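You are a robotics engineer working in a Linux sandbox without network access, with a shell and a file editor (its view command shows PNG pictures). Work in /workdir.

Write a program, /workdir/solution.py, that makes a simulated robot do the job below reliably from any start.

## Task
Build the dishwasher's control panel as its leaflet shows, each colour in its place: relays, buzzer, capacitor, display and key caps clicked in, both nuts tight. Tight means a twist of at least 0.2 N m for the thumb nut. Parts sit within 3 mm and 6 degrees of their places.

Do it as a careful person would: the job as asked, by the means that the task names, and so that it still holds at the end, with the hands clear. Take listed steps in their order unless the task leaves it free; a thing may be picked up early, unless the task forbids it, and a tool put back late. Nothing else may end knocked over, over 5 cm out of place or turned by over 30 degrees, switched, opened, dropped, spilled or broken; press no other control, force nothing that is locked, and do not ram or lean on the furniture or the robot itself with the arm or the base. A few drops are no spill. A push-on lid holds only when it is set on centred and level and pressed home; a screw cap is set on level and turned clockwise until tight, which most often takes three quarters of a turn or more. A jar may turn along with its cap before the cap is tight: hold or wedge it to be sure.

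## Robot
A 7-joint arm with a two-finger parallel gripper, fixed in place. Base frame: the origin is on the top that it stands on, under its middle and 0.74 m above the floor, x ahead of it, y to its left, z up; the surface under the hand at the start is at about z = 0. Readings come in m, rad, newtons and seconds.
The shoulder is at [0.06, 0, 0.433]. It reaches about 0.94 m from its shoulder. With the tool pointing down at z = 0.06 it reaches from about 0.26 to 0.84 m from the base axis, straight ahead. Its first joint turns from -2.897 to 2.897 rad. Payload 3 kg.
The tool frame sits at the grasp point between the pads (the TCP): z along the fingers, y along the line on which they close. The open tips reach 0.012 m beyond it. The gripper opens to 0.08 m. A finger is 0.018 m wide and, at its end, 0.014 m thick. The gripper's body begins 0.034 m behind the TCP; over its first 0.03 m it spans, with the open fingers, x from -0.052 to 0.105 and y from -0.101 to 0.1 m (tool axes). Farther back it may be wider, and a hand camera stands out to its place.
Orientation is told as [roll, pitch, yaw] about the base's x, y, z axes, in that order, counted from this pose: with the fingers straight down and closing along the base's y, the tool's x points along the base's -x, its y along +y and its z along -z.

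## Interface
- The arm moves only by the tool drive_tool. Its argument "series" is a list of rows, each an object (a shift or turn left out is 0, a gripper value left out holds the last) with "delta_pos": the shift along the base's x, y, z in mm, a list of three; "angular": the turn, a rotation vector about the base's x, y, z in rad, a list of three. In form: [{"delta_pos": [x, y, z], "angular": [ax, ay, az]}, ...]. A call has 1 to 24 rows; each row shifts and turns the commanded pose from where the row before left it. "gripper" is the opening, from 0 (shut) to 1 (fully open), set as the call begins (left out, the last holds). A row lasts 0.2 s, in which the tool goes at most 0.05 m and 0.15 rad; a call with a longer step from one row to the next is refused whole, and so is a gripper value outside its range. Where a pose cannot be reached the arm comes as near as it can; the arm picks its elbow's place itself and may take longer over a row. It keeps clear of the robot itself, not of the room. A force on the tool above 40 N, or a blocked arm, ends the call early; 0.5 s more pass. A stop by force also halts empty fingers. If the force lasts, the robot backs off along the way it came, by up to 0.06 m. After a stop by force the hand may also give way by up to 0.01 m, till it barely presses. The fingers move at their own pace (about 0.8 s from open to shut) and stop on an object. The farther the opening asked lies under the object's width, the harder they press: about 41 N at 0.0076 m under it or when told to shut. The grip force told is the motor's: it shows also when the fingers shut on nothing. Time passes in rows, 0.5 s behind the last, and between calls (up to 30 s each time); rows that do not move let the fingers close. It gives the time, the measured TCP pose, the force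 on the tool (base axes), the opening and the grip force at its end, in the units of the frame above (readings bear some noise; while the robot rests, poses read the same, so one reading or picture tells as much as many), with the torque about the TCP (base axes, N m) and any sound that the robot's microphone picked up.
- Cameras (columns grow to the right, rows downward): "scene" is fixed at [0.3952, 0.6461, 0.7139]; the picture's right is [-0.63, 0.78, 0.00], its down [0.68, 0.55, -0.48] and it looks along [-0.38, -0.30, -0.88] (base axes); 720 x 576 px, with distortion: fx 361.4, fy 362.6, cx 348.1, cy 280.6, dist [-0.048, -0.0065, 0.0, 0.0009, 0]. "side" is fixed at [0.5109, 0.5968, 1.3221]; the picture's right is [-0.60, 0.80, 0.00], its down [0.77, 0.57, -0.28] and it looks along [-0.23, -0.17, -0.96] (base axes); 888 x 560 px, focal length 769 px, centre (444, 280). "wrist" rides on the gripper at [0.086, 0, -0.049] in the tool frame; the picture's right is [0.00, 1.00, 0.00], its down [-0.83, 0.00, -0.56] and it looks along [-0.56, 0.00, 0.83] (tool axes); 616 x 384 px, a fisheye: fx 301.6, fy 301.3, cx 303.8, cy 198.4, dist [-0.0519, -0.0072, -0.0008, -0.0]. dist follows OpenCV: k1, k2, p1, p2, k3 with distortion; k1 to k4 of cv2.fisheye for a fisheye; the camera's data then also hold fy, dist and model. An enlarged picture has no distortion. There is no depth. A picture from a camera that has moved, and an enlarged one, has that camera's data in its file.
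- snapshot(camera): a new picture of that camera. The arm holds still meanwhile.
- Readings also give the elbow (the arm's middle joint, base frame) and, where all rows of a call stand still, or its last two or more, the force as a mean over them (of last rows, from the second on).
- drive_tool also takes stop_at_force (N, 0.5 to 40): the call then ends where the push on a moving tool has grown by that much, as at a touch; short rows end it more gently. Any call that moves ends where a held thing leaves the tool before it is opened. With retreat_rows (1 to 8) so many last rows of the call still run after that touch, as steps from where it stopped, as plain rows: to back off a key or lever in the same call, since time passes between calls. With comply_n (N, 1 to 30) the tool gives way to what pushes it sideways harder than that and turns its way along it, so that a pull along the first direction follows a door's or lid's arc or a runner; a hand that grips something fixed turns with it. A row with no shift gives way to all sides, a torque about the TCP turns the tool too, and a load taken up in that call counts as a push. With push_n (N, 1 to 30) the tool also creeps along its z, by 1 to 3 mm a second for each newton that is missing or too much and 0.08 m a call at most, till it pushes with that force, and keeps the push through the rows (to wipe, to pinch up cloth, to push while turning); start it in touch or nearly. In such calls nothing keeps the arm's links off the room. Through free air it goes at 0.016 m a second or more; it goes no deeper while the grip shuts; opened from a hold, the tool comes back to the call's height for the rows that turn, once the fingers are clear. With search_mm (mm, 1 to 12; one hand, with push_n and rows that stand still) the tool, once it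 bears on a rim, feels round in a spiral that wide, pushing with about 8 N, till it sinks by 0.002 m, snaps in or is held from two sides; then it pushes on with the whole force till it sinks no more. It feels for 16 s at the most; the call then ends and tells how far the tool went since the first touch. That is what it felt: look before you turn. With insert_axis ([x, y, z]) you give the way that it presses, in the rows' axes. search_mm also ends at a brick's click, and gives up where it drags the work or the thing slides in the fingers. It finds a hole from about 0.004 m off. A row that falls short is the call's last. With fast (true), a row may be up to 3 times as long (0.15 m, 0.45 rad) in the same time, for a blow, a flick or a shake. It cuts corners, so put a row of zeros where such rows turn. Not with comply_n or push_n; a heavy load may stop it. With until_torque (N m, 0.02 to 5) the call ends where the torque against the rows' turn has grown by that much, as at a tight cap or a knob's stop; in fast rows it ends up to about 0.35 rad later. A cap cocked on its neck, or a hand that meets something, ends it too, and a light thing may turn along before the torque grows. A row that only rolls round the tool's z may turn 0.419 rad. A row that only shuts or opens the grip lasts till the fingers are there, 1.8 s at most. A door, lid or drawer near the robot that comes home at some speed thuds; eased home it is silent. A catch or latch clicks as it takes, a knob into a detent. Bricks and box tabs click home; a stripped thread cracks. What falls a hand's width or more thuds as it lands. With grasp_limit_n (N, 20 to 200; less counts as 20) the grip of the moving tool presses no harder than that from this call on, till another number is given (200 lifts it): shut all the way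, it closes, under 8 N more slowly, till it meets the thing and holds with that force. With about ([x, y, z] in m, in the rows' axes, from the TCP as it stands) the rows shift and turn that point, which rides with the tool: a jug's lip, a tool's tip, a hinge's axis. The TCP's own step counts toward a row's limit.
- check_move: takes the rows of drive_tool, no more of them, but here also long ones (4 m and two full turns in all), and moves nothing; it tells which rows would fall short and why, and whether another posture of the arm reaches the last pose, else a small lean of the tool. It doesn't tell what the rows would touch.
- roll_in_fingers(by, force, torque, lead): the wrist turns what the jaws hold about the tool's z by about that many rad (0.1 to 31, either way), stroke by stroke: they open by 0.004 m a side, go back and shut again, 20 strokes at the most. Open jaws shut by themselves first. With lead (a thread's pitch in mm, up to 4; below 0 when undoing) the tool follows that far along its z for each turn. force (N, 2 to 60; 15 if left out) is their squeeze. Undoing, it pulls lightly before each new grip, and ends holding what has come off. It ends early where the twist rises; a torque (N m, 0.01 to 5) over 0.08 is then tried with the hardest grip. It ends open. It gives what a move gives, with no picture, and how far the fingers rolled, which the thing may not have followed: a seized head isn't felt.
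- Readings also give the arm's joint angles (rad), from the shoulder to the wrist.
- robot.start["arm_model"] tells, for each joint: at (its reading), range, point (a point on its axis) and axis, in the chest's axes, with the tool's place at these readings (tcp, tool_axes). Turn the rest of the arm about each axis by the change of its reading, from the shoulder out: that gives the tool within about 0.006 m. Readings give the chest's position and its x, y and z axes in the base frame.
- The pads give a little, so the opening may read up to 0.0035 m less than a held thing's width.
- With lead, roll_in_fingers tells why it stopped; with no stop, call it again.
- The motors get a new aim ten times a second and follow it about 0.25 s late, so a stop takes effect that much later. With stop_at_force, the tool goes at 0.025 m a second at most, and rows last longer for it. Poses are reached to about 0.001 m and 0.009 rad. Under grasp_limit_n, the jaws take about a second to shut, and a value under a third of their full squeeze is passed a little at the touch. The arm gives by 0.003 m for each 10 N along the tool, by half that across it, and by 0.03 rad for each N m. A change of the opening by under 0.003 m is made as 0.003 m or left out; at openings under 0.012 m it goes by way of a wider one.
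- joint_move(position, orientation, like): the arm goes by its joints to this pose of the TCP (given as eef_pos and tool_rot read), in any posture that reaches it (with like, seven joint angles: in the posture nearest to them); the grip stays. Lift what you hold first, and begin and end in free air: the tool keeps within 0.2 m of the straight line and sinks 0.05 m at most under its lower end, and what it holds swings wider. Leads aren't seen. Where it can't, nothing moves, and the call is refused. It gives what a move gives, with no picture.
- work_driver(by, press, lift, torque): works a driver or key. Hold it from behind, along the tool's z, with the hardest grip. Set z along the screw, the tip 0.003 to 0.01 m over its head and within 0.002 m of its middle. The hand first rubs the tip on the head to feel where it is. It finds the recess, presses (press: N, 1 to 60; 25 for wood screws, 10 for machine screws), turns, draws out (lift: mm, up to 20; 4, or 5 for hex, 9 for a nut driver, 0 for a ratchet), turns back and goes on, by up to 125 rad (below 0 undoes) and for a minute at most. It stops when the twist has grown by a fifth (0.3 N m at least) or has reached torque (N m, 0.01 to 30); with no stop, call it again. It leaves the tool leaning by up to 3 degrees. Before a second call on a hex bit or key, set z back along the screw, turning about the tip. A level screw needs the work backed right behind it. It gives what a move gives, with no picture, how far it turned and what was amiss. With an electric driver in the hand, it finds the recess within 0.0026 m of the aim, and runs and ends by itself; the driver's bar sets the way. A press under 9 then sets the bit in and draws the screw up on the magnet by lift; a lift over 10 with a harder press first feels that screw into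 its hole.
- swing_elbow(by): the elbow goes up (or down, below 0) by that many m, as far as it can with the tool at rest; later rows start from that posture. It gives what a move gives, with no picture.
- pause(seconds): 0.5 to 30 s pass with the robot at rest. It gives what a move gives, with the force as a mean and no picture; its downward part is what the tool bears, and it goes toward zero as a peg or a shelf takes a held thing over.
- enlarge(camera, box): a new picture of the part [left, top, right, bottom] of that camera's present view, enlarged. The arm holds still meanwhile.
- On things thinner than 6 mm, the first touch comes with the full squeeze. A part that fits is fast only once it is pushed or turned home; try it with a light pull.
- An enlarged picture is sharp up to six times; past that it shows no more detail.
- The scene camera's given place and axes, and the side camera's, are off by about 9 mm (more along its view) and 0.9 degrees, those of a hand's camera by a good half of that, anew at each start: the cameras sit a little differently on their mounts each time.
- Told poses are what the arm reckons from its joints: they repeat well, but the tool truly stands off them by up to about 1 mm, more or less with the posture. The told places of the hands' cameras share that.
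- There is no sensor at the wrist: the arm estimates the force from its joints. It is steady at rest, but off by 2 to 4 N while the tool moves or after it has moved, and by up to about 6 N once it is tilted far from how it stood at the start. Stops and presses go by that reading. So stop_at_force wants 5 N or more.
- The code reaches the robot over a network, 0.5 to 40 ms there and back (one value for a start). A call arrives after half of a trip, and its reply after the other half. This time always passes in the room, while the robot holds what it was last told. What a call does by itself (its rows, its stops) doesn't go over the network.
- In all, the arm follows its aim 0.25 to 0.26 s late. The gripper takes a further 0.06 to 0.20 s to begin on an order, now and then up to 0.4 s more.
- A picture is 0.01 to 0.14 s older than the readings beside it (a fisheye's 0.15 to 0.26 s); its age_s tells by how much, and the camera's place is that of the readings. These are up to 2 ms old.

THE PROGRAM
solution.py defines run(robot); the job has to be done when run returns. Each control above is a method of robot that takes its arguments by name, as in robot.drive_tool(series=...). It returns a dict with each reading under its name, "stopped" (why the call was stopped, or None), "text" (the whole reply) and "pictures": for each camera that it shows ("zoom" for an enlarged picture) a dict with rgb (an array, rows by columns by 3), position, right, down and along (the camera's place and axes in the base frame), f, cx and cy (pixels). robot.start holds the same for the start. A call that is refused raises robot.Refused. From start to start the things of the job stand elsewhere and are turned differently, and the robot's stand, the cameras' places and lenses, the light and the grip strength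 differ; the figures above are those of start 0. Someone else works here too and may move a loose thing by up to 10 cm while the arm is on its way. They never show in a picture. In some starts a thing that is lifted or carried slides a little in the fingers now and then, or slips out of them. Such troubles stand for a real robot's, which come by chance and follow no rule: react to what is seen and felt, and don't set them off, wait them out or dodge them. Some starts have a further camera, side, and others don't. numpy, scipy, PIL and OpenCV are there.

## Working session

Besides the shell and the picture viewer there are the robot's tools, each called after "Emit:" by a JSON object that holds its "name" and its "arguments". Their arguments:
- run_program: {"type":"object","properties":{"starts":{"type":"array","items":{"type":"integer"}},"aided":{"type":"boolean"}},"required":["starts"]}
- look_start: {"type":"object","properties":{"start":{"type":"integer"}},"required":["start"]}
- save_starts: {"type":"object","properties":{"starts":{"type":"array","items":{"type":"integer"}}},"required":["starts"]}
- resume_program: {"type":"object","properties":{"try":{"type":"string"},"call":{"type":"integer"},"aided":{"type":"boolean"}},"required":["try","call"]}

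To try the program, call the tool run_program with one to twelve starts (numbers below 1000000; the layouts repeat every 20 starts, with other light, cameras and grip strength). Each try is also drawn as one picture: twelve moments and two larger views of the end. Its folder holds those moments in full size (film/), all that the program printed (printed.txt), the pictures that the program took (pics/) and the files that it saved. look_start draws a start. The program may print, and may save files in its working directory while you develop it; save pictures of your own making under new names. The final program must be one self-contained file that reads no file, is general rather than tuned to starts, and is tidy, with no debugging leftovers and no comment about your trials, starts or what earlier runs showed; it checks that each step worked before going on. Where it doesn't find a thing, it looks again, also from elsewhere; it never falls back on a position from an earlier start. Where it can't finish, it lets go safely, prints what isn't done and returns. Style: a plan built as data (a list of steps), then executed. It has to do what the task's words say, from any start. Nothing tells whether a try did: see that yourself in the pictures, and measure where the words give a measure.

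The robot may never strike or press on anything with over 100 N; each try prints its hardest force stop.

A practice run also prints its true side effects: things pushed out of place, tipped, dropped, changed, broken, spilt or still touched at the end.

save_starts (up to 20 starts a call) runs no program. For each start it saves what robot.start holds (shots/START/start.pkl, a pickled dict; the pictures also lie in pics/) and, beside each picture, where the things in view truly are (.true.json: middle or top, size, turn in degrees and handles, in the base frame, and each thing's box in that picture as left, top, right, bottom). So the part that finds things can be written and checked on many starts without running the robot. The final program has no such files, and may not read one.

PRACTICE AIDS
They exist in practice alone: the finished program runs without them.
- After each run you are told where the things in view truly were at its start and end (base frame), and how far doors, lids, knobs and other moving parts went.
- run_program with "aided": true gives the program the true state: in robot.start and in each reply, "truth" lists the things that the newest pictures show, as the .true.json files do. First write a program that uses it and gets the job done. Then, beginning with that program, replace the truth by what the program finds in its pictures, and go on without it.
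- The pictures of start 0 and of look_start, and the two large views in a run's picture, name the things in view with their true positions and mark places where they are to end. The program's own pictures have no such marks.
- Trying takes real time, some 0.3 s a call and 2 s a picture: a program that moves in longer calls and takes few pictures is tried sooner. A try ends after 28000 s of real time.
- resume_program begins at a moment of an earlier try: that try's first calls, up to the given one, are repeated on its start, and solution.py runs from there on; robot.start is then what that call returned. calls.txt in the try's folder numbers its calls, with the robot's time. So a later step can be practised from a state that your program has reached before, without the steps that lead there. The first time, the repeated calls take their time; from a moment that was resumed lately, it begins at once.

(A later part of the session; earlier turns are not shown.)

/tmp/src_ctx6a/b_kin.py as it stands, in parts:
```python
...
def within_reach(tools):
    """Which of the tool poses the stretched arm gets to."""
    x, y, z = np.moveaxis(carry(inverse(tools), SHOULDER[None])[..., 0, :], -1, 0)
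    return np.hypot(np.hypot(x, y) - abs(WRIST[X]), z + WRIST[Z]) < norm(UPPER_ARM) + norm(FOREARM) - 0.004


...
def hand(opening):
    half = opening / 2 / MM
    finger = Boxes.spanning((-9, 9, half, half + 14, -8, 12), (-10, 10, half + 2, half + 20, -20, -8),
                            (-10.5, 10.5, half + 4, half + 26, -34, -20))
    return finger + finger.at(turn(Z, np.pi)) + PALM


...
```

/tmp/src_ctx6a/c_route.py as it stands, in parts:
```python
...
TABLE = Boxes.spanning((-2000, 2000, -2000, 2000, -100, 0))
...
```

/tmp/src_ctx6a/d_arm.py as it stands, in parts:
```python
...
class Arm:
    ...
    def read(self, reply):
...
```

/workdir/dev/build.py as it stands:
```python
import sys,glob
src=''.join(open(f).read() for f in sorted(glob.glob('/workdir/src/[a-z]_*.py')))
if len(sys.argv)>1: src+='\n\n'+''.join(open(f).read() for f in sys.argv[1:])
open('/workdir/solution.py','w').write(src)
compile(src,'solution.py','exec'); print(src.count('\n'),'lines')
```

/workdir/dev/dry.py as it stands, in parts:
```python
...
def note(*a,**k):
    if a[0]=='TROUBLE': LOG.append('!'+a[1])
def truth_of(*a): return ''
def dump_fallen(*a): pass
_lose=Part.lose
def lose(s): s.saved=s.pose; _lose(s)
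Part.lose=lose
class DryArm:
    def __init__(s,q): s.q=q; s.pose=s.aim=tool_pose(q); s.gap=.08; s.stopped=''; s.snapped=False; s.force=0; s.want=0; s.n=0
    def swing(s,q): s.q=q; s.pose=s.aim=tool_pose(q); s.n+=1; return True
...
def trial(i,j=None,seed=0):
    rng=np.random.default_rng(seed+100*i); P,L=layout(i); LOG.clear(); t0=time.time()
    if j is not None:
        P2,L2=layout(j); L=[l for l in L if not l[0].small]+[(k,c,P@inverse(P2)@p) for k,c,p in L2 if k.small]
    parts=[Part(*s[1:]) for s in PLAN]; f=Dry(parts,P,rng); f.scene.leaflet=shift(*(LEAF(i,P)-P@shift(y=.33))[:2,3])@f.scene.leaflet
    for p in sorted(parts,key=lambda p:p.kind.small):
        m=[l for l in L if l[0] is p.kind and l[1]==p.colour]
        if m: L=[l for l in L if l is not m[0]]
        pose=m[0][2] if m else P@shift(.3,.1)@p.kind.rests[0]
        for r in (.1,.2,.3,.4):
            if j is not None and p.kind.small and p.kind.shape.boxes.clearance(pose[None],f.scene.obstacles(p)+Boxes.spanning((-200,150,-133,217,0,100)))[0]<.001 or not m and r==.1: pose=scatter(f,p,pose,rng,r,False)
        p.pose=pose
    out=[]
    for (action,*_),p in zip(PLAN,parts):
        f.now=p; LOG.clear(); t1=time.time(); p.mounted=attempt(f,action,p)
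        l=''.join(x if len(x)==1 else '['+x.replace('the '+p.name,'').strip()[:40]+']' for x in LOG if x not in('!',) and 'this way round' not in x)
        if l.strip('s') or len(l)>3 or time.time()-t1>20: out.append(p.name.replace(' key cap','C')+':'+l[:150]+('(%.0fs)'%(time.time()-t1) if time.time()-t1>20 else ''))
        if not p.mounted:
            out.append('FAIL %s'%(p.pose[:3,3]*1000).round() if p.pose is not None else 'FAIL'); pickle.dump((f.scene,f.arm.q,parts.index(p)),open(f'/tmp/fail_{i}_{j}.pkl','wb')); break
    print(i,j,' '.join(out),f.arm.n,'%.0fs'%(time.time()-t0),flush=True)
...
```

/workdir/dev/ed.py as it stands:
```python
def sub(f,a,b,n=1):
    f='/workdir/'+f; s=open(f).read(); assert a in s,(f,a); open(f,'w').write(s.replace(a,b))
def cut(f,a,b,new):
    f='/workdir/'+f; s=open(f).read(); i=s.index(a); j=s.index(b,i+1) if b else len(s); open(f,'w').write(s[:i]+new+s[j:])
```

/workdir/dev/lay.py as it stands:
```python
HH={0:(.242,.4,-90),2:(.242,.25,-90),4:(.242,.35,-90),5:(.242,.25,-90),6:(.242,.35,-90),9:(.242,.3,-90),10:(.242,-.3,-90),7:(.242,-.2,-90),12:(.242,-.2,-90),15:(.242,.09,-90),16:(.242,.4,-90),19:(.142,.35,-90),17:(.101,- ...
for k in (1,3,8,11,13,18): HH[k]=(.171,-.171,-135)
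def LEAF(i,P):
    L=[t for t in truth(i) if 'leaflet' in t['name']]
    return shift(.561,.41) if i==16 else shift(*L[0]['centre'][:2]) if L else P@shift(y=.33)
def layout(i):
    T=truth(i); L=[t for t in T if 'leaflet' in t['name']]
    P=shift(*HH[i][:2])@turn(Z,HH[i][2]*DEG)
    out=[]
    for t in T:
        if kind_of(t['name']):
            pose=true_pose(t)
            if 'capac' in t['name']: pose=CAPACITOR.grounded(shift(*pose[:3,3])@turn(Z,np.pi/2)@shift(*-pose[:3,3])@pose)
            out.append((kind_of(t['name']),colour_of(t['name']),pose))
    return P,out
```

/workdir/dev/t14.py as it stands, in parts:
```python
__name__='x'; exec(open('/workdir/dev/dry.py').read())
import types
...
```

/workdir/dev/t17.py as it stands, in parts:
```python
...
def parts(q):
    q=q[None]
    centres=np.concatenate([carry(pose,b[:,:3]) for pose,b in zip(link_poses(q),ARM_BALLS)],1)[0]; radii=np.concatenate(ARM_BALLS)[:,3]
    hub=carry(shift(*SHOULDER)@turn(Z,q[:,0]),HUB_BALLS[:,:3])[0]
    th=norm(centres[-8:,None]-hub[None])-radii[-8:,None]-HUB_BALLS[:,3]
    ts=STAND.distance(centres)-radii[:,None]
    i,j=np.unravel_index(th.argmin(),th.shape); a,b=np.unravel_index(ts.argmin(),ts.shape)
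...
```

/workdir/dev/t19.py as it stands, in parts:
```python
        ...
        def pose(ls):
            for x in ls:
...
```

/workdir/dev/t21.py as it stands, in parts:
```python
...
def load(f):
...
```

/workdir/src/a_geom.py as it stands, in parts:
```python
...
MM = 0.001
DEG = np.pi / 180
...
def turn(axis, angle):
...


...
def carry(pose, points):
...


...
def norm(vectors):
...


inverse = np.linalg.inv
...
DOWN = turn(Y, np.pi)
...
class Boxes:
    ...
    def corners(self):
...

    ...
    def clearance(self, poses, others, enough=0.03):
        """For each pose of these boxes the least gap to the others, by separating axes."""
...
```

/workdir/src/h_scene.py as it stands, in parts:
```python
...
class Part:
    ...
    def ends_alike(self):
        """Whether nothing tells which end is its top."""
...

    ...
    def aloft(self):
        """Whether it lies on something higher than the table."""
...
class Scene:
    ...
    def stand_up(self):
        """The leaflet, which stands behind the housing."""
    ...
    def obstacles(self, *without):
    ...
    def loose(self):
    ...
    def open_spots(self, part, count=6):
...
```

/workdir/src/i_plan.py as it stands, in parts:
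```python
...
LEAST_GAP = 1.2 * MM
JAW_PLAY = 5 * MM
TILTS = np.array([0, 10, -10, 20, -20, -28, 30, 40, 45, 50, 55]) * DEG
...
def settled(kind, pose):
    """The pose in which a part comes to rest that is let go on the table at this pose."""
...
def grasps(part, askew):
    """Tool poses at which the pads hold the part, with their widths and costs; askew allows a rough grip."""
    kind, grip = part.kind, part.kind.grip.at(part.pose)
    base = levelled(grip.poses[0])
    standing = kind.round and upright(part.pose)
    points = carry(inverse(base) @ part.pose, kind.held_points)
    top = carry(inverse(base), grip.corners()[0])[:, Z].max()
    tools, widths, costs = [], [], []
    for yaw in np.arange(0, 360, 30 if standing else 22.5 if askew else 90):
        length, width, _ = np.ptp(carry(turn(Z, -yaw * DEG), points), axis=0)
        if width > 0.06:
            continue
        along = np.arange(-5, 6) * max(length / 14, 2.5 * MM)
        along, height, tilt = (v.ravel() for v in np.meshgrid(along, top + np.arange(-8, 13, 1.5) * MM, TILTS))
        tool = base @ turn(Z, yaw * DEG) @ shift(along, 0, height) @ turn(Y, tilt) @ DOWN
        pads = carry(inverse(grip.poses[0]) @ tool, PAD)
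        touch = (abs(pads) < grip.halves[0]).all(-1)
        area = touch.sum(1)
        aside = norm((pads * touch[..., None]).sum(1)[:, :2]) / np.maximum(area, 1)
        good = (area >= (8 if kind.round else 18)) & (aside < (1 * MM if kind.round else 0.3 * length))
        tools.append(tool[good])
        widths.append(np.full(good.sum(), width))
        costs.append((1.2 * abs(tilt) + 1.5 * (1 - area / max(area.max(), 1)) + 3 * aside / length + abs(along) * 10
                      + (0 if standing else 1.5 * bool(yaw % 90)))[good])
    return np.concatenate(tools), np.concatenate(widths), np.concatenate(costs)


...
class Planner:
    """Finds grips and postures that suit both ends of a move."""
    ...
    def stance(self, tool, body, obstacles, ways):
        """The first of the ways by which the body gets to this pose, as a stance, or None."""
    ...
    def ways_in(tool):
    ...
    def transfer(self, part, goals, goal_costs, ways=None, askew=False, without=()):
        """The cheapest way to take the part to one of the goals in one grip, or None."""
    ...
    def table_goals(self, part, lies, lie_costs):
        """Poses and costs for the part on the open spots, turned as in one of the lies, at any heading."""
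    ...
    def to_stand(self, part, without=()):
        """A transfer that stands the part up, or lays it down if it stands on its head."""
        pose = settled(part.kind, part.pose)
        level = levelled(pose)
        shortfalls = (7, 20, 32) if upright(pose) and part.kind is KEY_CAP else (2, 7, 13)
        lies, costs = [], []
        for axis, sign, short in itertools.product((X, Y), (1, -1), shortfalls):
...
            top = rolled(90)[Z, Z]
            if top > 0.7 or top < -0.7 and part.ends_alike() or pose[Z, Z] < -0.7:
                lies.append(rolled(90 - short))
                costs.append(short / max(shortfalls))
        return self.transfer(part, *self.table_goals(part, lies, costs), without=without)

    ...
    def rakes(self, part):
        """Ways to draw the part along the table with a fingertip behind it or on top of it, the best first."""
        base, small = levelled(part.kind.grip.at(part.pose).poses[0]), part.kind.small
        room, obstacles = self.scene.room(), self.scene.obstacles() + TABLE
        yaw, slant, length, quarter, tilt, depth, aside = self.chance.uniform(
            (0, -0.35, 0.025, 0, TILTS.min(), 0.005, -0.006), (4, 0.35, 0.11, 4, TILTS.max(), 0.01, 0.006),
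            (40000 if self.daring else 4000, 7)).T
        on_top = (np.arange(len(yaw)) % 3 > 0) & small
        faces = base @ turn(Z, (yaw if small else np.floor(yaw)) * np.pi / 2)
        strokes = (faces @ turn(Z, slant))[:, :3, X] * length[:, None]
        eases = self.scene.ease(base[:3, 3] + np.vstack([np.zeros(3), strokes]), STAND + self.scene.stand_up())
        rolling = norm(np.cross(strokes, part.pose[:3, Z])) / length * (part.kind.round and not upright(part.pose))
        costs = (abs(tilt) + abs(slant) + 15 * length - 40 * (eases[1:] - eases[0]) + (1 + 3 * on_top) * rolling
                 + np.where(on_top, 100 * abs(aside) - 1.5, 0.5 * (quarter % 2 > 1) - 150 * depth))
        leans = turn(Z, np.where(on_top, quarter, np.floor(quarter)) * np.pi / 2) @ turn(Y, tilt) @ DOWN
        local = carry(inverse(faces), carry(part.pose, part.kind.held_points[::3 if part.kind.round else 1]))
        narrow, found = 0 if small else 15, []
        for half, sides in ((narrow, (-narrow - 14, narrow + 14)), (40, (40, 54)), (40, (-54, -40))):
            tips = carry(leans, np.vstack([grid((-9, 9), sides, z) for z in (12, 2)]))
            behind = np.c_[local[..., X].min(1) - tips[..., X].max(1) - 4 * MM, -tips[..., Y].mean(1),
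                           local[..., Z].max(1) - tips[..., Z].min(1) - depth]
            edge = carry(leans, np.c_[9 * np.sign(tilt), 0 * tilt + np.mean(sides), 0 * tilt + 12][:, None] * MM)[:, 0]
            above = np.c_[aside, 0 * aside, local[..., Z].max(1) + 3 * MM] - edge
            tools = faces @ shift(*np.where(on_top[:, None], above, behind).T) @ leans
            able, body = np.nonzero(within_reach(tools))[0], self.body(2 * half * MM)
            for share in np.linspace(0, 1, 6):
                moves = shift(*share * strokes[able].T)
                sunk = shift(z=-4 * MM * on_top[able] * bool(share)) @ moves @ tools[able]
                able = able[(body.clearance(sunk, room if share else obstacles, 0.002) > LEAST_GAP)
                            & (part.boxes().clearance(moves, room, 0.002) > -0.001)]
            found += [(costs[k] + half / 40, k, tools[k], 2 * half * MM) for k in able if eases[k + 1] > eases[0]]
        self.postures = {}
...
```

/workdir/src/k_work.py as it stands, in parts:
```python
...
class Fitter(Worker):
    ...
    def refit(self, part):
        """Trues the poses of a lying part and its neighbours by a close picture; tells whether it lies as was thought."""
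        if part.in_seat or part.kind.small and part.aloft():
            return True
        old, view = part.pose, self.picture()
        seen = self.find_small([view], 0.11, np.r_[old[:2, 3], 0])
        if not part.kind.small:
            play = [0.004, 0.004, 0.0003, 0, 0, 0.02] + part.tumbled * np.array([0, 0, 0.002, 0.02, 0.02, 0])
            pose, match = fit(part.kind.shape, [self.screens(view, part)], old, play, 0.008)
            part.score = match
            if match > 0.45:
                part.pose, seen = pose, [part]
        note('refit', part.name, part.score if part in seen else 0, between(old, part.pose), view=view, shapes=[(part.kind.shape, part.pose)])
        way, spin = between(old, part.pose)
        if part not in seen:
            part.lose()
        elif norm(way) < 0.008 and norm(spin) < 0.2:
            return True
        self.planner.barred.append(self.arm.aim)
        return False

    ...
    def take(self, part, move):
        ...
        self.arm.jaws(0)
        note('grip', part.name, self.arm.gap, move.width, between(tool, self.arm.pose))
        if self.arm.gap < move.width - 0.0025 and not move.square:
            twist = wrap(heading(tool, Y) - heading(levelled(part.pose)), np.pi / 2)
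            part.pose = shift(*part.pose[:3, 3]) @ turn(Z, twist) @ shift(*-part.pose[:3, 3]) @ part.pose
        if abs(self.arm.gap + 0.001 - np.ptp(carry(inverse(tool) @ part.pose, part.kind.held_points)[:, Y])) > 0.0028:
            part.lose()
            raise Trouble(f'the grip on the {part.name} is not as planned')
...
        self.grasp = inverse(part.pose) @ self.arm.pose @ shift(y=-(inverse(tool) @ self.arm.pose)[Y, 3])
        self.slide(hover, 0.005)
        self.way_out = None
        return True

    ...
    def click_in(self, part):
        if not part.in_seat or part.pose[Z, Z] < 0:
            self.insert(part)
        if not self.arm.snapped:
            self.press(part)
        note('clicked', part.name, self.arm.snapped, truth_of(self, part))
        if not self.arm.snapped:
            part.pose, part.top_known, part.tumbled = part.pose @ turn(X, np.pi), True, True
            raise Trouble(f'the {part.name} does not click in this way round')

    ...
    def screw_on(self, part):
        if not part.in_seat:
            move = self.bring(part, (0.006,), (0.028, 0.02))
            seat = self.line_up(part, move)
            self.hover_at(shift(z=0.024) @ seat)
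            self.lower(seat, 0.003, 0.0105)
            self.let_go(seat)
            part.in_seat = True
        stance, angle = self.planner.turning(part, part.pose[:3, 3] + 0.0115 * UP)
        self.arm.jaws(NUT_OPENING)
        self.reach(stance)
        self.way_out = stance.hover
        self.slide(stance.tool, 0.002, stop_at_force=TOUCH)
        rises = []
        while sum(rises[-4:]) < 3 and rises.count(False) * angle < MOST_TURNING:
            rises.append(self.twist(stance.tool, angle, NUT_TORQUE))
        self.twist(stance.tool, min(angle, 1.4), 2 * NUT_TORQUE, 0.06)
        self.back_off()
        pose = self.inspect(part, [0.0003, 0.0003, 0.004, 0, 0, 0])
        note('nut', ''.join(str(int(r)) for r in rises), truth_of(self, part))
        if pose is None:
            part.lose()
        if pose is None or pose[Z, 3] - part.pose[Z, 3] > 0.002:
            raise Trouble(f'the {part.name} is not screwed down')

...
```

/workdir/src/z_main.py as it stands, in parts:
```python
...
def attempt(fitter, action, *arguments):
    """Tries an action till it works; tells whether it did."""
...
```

```bash
cd /workdir; pkill -f dry.py; export OMP_NUM_THREADS=1; python3 - <<'E'
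s=open('dev/dry.py').read()
s=s.replace("""    if a[0]=='TROUBLE': LOG.append('!'+a[1])
""","""    if a[0]=='TROUBLE':
        LOG.append('!'+a[1])
        if 'could not be brought' in a[1] and sum('could not be brought' in x for x in LOG)>=int(os.environ.get('GIVEUP',1)): raise GiveUp
class GiveUp(Exception): pass
def attempt_(*a):
    try: return attempt(*a)
    except GiveUp: return False
""").replace("p.mounted=attempt(f,action,p)","p.mounted=attempt_(f,action,p)")
open('dev/dry.py','w').write(s)
E
(timeout 500 python3 dev/dry.py 7 11 0 > /tmp/d1.txt 2>&1 &) ; timeout 500 python3 dev/dry.py 12 16 2 2>&1 | sed 's/\[UN:[a-z_ 0-9]*\]/u/g' | cut -c1-250; sleep 20; sed 's/\[UN:[a-z_ 0-9]*\]/u/g' /tmp/d1.txt | cut -c1-250
```

```text
12 None purpleC:ssss 545 15s
16 None capacitor:[! could not be brought to its seat](33s) FAIL [535. 679.   7.] 108 35s
2 None redC:sussu 761 20s
7 None buzzer:sssssssssss[! could not be brought to its seat] FAIL [522. 160.  11.] 260 14s
11 None yellowC:ssss 722 28s
0 None fascia:[R90,12] greenC:ssss 681 22s
```

```bash
cd /workdir; export OMP_NUM_THREADS=1; PYTHONPATH=dev python3 - <<'E'
from ed import *
sub('src/k_work.py',"""        if not part.in_seat or part.pose[Z, Z] < 0:
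""","""        if not part.in_seat:
""")
sub('src/k_work.py',"""            part.pose, part.top_known, part.tumbled = part.pose @ turn(X, np.pi), True, True
""","""            part.pose, part.top_known, part.tumbled, part.in_seat = part.pose @ turn(X, np.pi), True, True, False
            if part.kind.mark:
                part.lose()
""")
sub('src/k_work.py',"if part.in_seat or part.kind.small and part.aloft():","if part.kind.small and part.aloft():")
sub('src/k_work.py',"""        self.held, self.width, self.lie, part.in_seat = part, self.arm.gap, settled(part.kind, part.pose), False
""","""        self.held, self.width, self.lie = part, self.arm.gap, settled(part.kind, part.pose)
""")
E
python3 dev/build.py; cat > /tmp/e.py <<'E'
import sys; sys.argv=['x']
exec(open('/workdir/dev/dry.py').read())
np.set_printoptions(precision=2,suppress=True,linewidth=200)
sc,q,k=pickle.load(open('/tmp/fail_7_None.pkl','rb')); part=sc.parts[k]
pl=Planner(sc,DryArm(q)); print(part.pose)
T,W,C=grasps(part,False); print(len(T),np.unique(W.round(4),return_counts=True))
g=hand(.027).clearance(T,TABLE); ok=(g>LEAST_GAP)&(W>.02); print(ok.sum(),np.unique(np.round(np.arccos(-T[ok,Z,Z].clip(-1,1))/DEG)))
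print(pl.to_stand(part))
sc,q,k=pickle.load(open('/tmp/fail_16_None.pkl','rb')); part=sc.parts[k]; print(part.pose[:3],sc.panel[:3,3])
for p in sc.loose(): 
    if norm(p.pose[:2,3]-part.pose[:2,3])<.2: print(p.name,p.pose[:3,3])
T,W,C=grasps(part,True); r=within_reach(T); print(len(T),r.sum())
obst=sc.obstacles(part)+TABLE
for w in np.unique(W.round(4)):
    m=(W.round(4)==w)&r; print(w,m.sum(),(hand(w+JAW_PLAY).clearance(T[m],obst)>LEAST_GAP).sum() if m.any() else 0)
print(sc.stand_up().corners()[0])
E
python3 /tmp/e.py
```

```text
2006 lines
[[ 0.   -0.26  0.97  0.52]
 [ 0.   -0.97 -0.26  0.16]
 [ 1.   -0.   -0.    0.01]
 [ 0.    0.    0.    1.  ]]
3574 (array([0.02, 0.02]), array([1226, 2348]))
854 [ 0. 10. 20. 28. 30. 40. 45. 50. 55.]
None
[[ 0.1  -0.    0.99  0.53]
 [ 0.99  0.   -0.1   0.68]
 [ 0.    1.    0.    0.01]] [0.24 0.4  0.  ]
capacitor [0.53 0.68 0.01]
11801 1168
0.014 0 0
0.0198 191 0
0.021 275 0
0.0226 362 0
0.0236 340 0
[[ 0.59  0.62 -0.09]
 [ 0.46  0.62 -0.  ]
 [ 0.78  0.62  0.18]
 [ 0.66  0.62  0.27]
 [ 0.59  0.2  -0.09]
 [ 0.46  0.2  -0.  ]
 [ 0.78  0.2   0.18]
 [ 0.66  0.2   0.27]]
```

```bash
cd /workdir; export OMP_NUM_THREADS=1; cat > /tmp/e.py <<'E'
import sys; sys.argv=['x']
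exec(open('/workdir/dev/dry.py').read())
np.set_printoptions(precision=2,suppress=True,linewidth=200)
sc,q,k=pickle.load(open('/tmp/fail_7_None.pkl','rb')); part=sc.parts[k]
pl=Planner(sc,DryArm(q)); print(sc.open_spots(part)[:,:2].T, (inverse(sc.panel)@part.pose)[:3,3])
def tr(part,goals,costs,**k):
    T,W,C=grasps(part,False); ob=sc.obstacles(part)+TABLE
    ok=(hand(.027).clearance(T,ob)>LEAST_GAP)&(W>.02); print('pick ok',ok.sum(),'goals',len(goals))
    n=0
    for t in T[ok]:
        pl_=goals@inverse(part.pose)@t; a=pl_[:,Z,Z]<-.45
        if a.any():
            g=hand(.027).clearance(pl_[a],ob,.004)
            if g.max()>LEAST_GAP:
                n+=1
                if n<8: print(np.arccos(-t[Z,Z])/DEG,t[:3,Z],g.max()*1e3,(g>LEAST_GAP).sum(),bool(pl.stance(t,hand(.027),ob,pl.ways_in(t))))
    print(n)
pl.transfer=tr; pl.to_stand(part)
E
python3 /tmp/e.py
```

```text
[[0.52 0.48 0.36 0.54 0.28 0.48]
 [0.16 0.22 0.24 0.26 0.24 0.1 ]] [-0.36  0.28  0.01]
pick ok 582 goals 216
0
```

```bash
cd /workdir; export OMP_NUM_THREADS=1; PYTHONPATH=dev python3 - <<'E'
from ed import *
cut('src/i_plan.py',"        shortfalls = (7, 20, 32) if","        return self.transfer(part, *self.table_goals(part, lies, costs)",'''        sizes = np.ptp(carry(inverse(level) @ pose, part.kind.points), axis=0)
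        lies, costs = [], []
        for axis, sign in itertools.product((X, Y), (1, -1)):
            rolled = lambda angle: level @ turn(axis, sign * angle * DEG) @ inverse(level) @ pose
            top = rolled(90)[Z, Z]
            if top > 0.7 or top < -0.7 and part.ends_alike() or pose[Z, Z] < -0.7:
                shortfalls = np.array((7, 20, 32) if sizes[Z] > 0.9 * sizes[1 - axis] else (2, 7, 13))
                lies += list(rolled(90 - shortfalls))
                costs += list(shortfalls / shortfalls[-1])
''')
sub('src/i_plan.py',"""        yaw, slant, length, quarter, tilt, depth, aside = self.chance.uniform(
            (0, -0.35, 0.025, 0, TILTS.min(), 0.005, -0.006), (4, 0.35, 0.11, 4, TILTS.max(), 0.01, 0.006),
            (40000 if self.daring else 4000, 7)).T
        on_top = (np.arange(len(yaw)) % 3 > 0) & small
""","""        yaw, slant, length, quarter, tilt, roll, depth, aside = self.chance.uniform(
            (0, -0.35, 0.025, 0, TILTS.min(), -0.55, 0.005, -0.006), (4, 0.35, 0.11, 4, TILTS.max(), 0.55, 0.01, 0.006),
            (40000 if self.daring else 4000, 8)).T
        on_top = (np.arange(len(yaw)) % 3 > 0) & small
        roll[::2] = 0
""")
sub('src/i_plan.py',"costs = (abs(tilt) + abs(slant) + 15","costs = (abs(tilt) + 2 * abs(roll) + abs(slant) + 15")
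sub('src/i_plan.py',"@ turn(Y, tilt) @ DOWN\n        local","@ turn(Y, tilt) @ turn(X, roll) @ DOWN\n        local")
sub('src/i_plan.py',"""            edge = carry(leans, np.c_[9 * np.sign(tilt), 0 * tilt + np.mean(sides), 0 * tilt + 12][:, None] * MM)[:, 0]
            above = np.c_[aside, 0 * aside, local[..., Z].max(1) + 3 * MM] - edge
""","""            lowest = np.exp(-tips[..., Z:] / (0.5 * MM))
            above = np.c_[aside, 0 * aside, local[..., Z].max(1) + 3 * MM] - (tips * lowest).sum(1) / lowest.sum(1)
""")
E
python3 dev/build.py; (timeout 500 python3 dev/dry.py 7 5 16,16,1 > /tmp/d1.txt 2>&1 &) ; timeout 500 python3 dev/dry.py 16 16,16,2 16,16,3 4 2>&1 | sed 's/\[UN:[a-z_ 0-9]*\]/u/g' | cut -c1-250; sleep 10; sed 's/\[UN:[a-z_ 0-9]*\]/u/g' /tmp/d1.txt | cut -c1-250
```

```text
2008 lines
16 None capacitor:[D-43,3][D-99,5]ss(27s) fascia:[R87,-2] redC:ssss greenC:ssss 716 51s
16 16 capacitor:[D-43,3][D-99,5]ss(24s) fascia:[R87,-2] purpleC:ssss greenC:ssss 939 57s
16 16 buzzer:ssss capacitor:[D-43,3][D-99,5]ss(24s) fascia:[R87,-2] redC:ssss 886 55s
4 None capacitor:ssu fascia:oo[R102,-17] right nut:uu purpleC:su greenC:su 771 28s
7 None capacitor:os purpleC:suss greenC:ssss 724 24s
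5 None circuit board:u buzzer:sssss capacitor:[R2,41]ss fascia:o[R101,-26] redC:sssu 863 41s
16 16 buzzer:ssssss capacitor:[D-43,3][D-99,5]ss(26s) fascia:[R87,-2] redC:ssss purpleC:ssss 895 60s
```

```bash
cd /workdir; export OMP_NUM_THREADS=1; python3 - <<'E'
s=open('dev/dry.py').read()
s=s.replace("        p.pose=pose\n","        p.pose=pose\n        if os.environ.get('FLIP') and p.kind.small: p.pose=pose@turn(X,np.pi); p.tumbled=True\n")
open('dev/dry.py','w').write(s)
E
(FLIP=1 timeout 300 python3 dev/dry.py 1 6 > /tmp/d1.txt 2>&1 &) ; FLIP=1 timeout 300 python3 dev/dry.py 2 10 2>&1 | sed 's/\[UN:[a-z_ 0-9]*\]/u/g' | cut -c1-350; sleep 5; sed 's/\[UN:[a-z_ 0-9]*\]/u/g' /tmp/d1.txt | cut -c1-350; grep -n "len(l)>3" dev/dry.py | cut -c1-60
```

```text
2 None black relay:ssss buzzer:ssssss capacitor:ssssssssss 1254 46s
10 None black relay:ssss buzzer:ssss left nut:sssu redC:sssu 1046 30s
1 None black relay:ssss buzzer:ssssss whiteC:ssss 1097 37s
6 None black relay:ssss blue relay:ssss orange relay:ssss capacitor:ssu purpleC:suss 938 31s
84:        if l.strip('s') or len(l)>3 or time.time()-t1>20:
```

```bash
cd /workdir && wc -l src/*.py && ls dev && cat dev/notes.py && cat dev/build.py
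```

```text
  151 src/a_geom.py
   99 src/b_kin.py
   97 src/c_route.py
   76 src/d_arm.py
  242 src/e_view.py
  121 src/f_things.py
  234 src/g_find.py
   90 src/h_scene.py
  273 src/i_plan.py
  219 src/j_eyes.py
  358 src/k_work.py
   48 src/z_main.py
 2008 total
__pycache__
base.py
build.py
cal.pkl
crop.py
data.py
dry.py
ed.py
fit0.py
l.sh
lay.py
m_b.py
m_f.py
m_h.py
m_p.py
mont.py
mv.py
n.sh
notes.py
ortho0.py
p_self.py
t1.py
t10.py
t11.py
t12.py
t13.py
t14.py
t15.py
t16.py
t17.py
t18.py
t19.py
t2.py
t20.py
t21.py
t22.py
t3.py
t4.py
t5.py
t6.py
t7.py
t8.py
t9.py
t_kin.py
truth.py
x1.py
x2.py
x20.py
x21.py
x22.py
x3.py
import pickle,time,os,re
np.set_printoptions(precision=1,suppress=True,linewidth=200)
NOTE={'n':0,'f':None,'t0':time.time()}
def _fmt(v):
    if isinstance(v,tuple) and len(v)==2 and isinstance(v[0],np.ndarray): return f'{v[0]*1000}mm {v[1]/DEG}deg'
    if isinstance(v,(float,np.floating)): return '%.4g'%v
    if isinstance(v,str) and len(v)>150: return ' | '.join(l for l in v.split('\n') if not re.match(r'(time_s|eef_pos|tool_rot|finger_gap|grasp_force|joint angles|elbow|chest|truth)',l))[:600]
    return str(v)
def note(*a,view=None,shapes=()):
    f=NOTE['f']; tag=''
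    if view is not None:
        NOTE['n']+=1; tag='#%d'%NOTE['n']; im=view.picture['rgb'].copy()
        for shape,pose in shapes:
            if isinstance(shape,Solid): cv2.polylines(im,[np.rint(cv2.convexHull(view.project(carry(pose,shape.hull)).astype(np.float32)).clip(-9999,9999)*16).astype(np.int32)],True,(255,0,255),1,cv2.LINE_AA,4)
            else:
                P=carry(pose,shape.edges[:,:3]); P=P[view.sees(P)&~shape.boxes.at(pose).hide(P,view.eye)]
                for p in view.project(P): cv2.circle(im,np.rint(p).astype(int).tolist(),1,(255,0,255),-1)
        cv2.putText(im,tag+' '+' '.join(map(_fmt,a[:3]))[:50],(4,16),0,.6,(0,255,255),1)
        cv2.imwrite('n%03d.jpg'%NOTE['n'],im[:,:,::-1])
        pickle.dump(dict(a=a,picture=view.picture,tool=view.tool,gap=view.gap,correction=f.correction,screens=(view.screens.poses,view.screens.halves),poses=[p for s,p in shapes],truth=NOTE.get('truth'),table=f.scene.table_shade),open('n%03d.pkl'%NOTE['n'],'wb'))
    with open('log.txt','a') as o: o.write(f'c{NOTE["calls"]} {tag} '+' '.join(map(_fmt,a))+'\n')
def start_notes(f):
    NOTE['f']=f; NOTE['calls']=0; old=f.arm.call
    def call(control,**k):
        r=old(control,**k); NOTE['calls']+=1; NOTE['last']=r
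        if r.get('pictures'): NOTE['truth']=r.get('truth')
        if r.get('stopped') and 'as much as was asked' not in r['stopped'] and 'it sank' not in r['stopped'] and 'torque grew' not in r['stopped']: note('STOP',control,r['stopped'][:80],f.arm.force)
        if 'heard' in r['text'] and r.get('heard')!='snap': note('HEARD',control,r.get('heard'))
        return r
    f.arm.call=call
    import builtins
    globals()['print']=lambda *a: (builtins.print(*a),note('PRINT',*a,'%.0fs'%(time.time()-NOTE['t0'])))
def after_survey(f):
    s=f.scene
    note('survey',s.panel[:3,3]*1000,heading(s.panel)/DEG,between(np.eye(4),f.correction),[p.name for p in s.parts if p.pose is None],'%.0fs'%(time.time()-NOTE['t0']))
def truth_of(f,part):
    if 'truth' not in f.arm.robot.start: return ''
    r=f.arm.call('snapshot',camera='wrist')
    return str([(t['name'],t['centre'],t['yaw'],t.get('tilt')) for t in r['truth'] if norm(np.array(t['centre'][:2])-part.pose[:2,3])<.02 and 'board' not in t['name'] and 'fascia' not in t['name']])
def dump_fallen(part,views,spots,pose):
    f=NOTE['f']; NOTE['k']=NOTE.get('k',0)+1
    pickle.dump(dict(name=part.name,spots=spots,pose=pose,truth=NOTE.get('truth'),table=f.scene.table_shade,correction=f.correction,panel=f.scene.panel,parts=[(p.name,p.pose,p.mounted) for p in f.scene.parts],views=[(v.picture,v.tool,v.gap,v.screens.poses,v.screens.halves) for v in views]),open('f%03d.pkl'%NOTE['k'],'wb'))
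    if views: note('ledge',part.name,NOTE['k'],None if pose is None else pose[:3,3]*1000,view=views[0],shapes=[] if pose is None else [(part.kind.shape,pose)])
import sys,glob
src=''.join(open(f).read() for f in sorted(glob.glob('/workdir/src/[a-z]_*.py')))
if len(sys.argv)>1: src+='\n\n'+''.join(open(f).read() for f in sys.argv[1:])
open('/workdir/solution.py','w').write(src)
compile(src,'solution.py','exec'); print(src.count('\n'),'lines')
```

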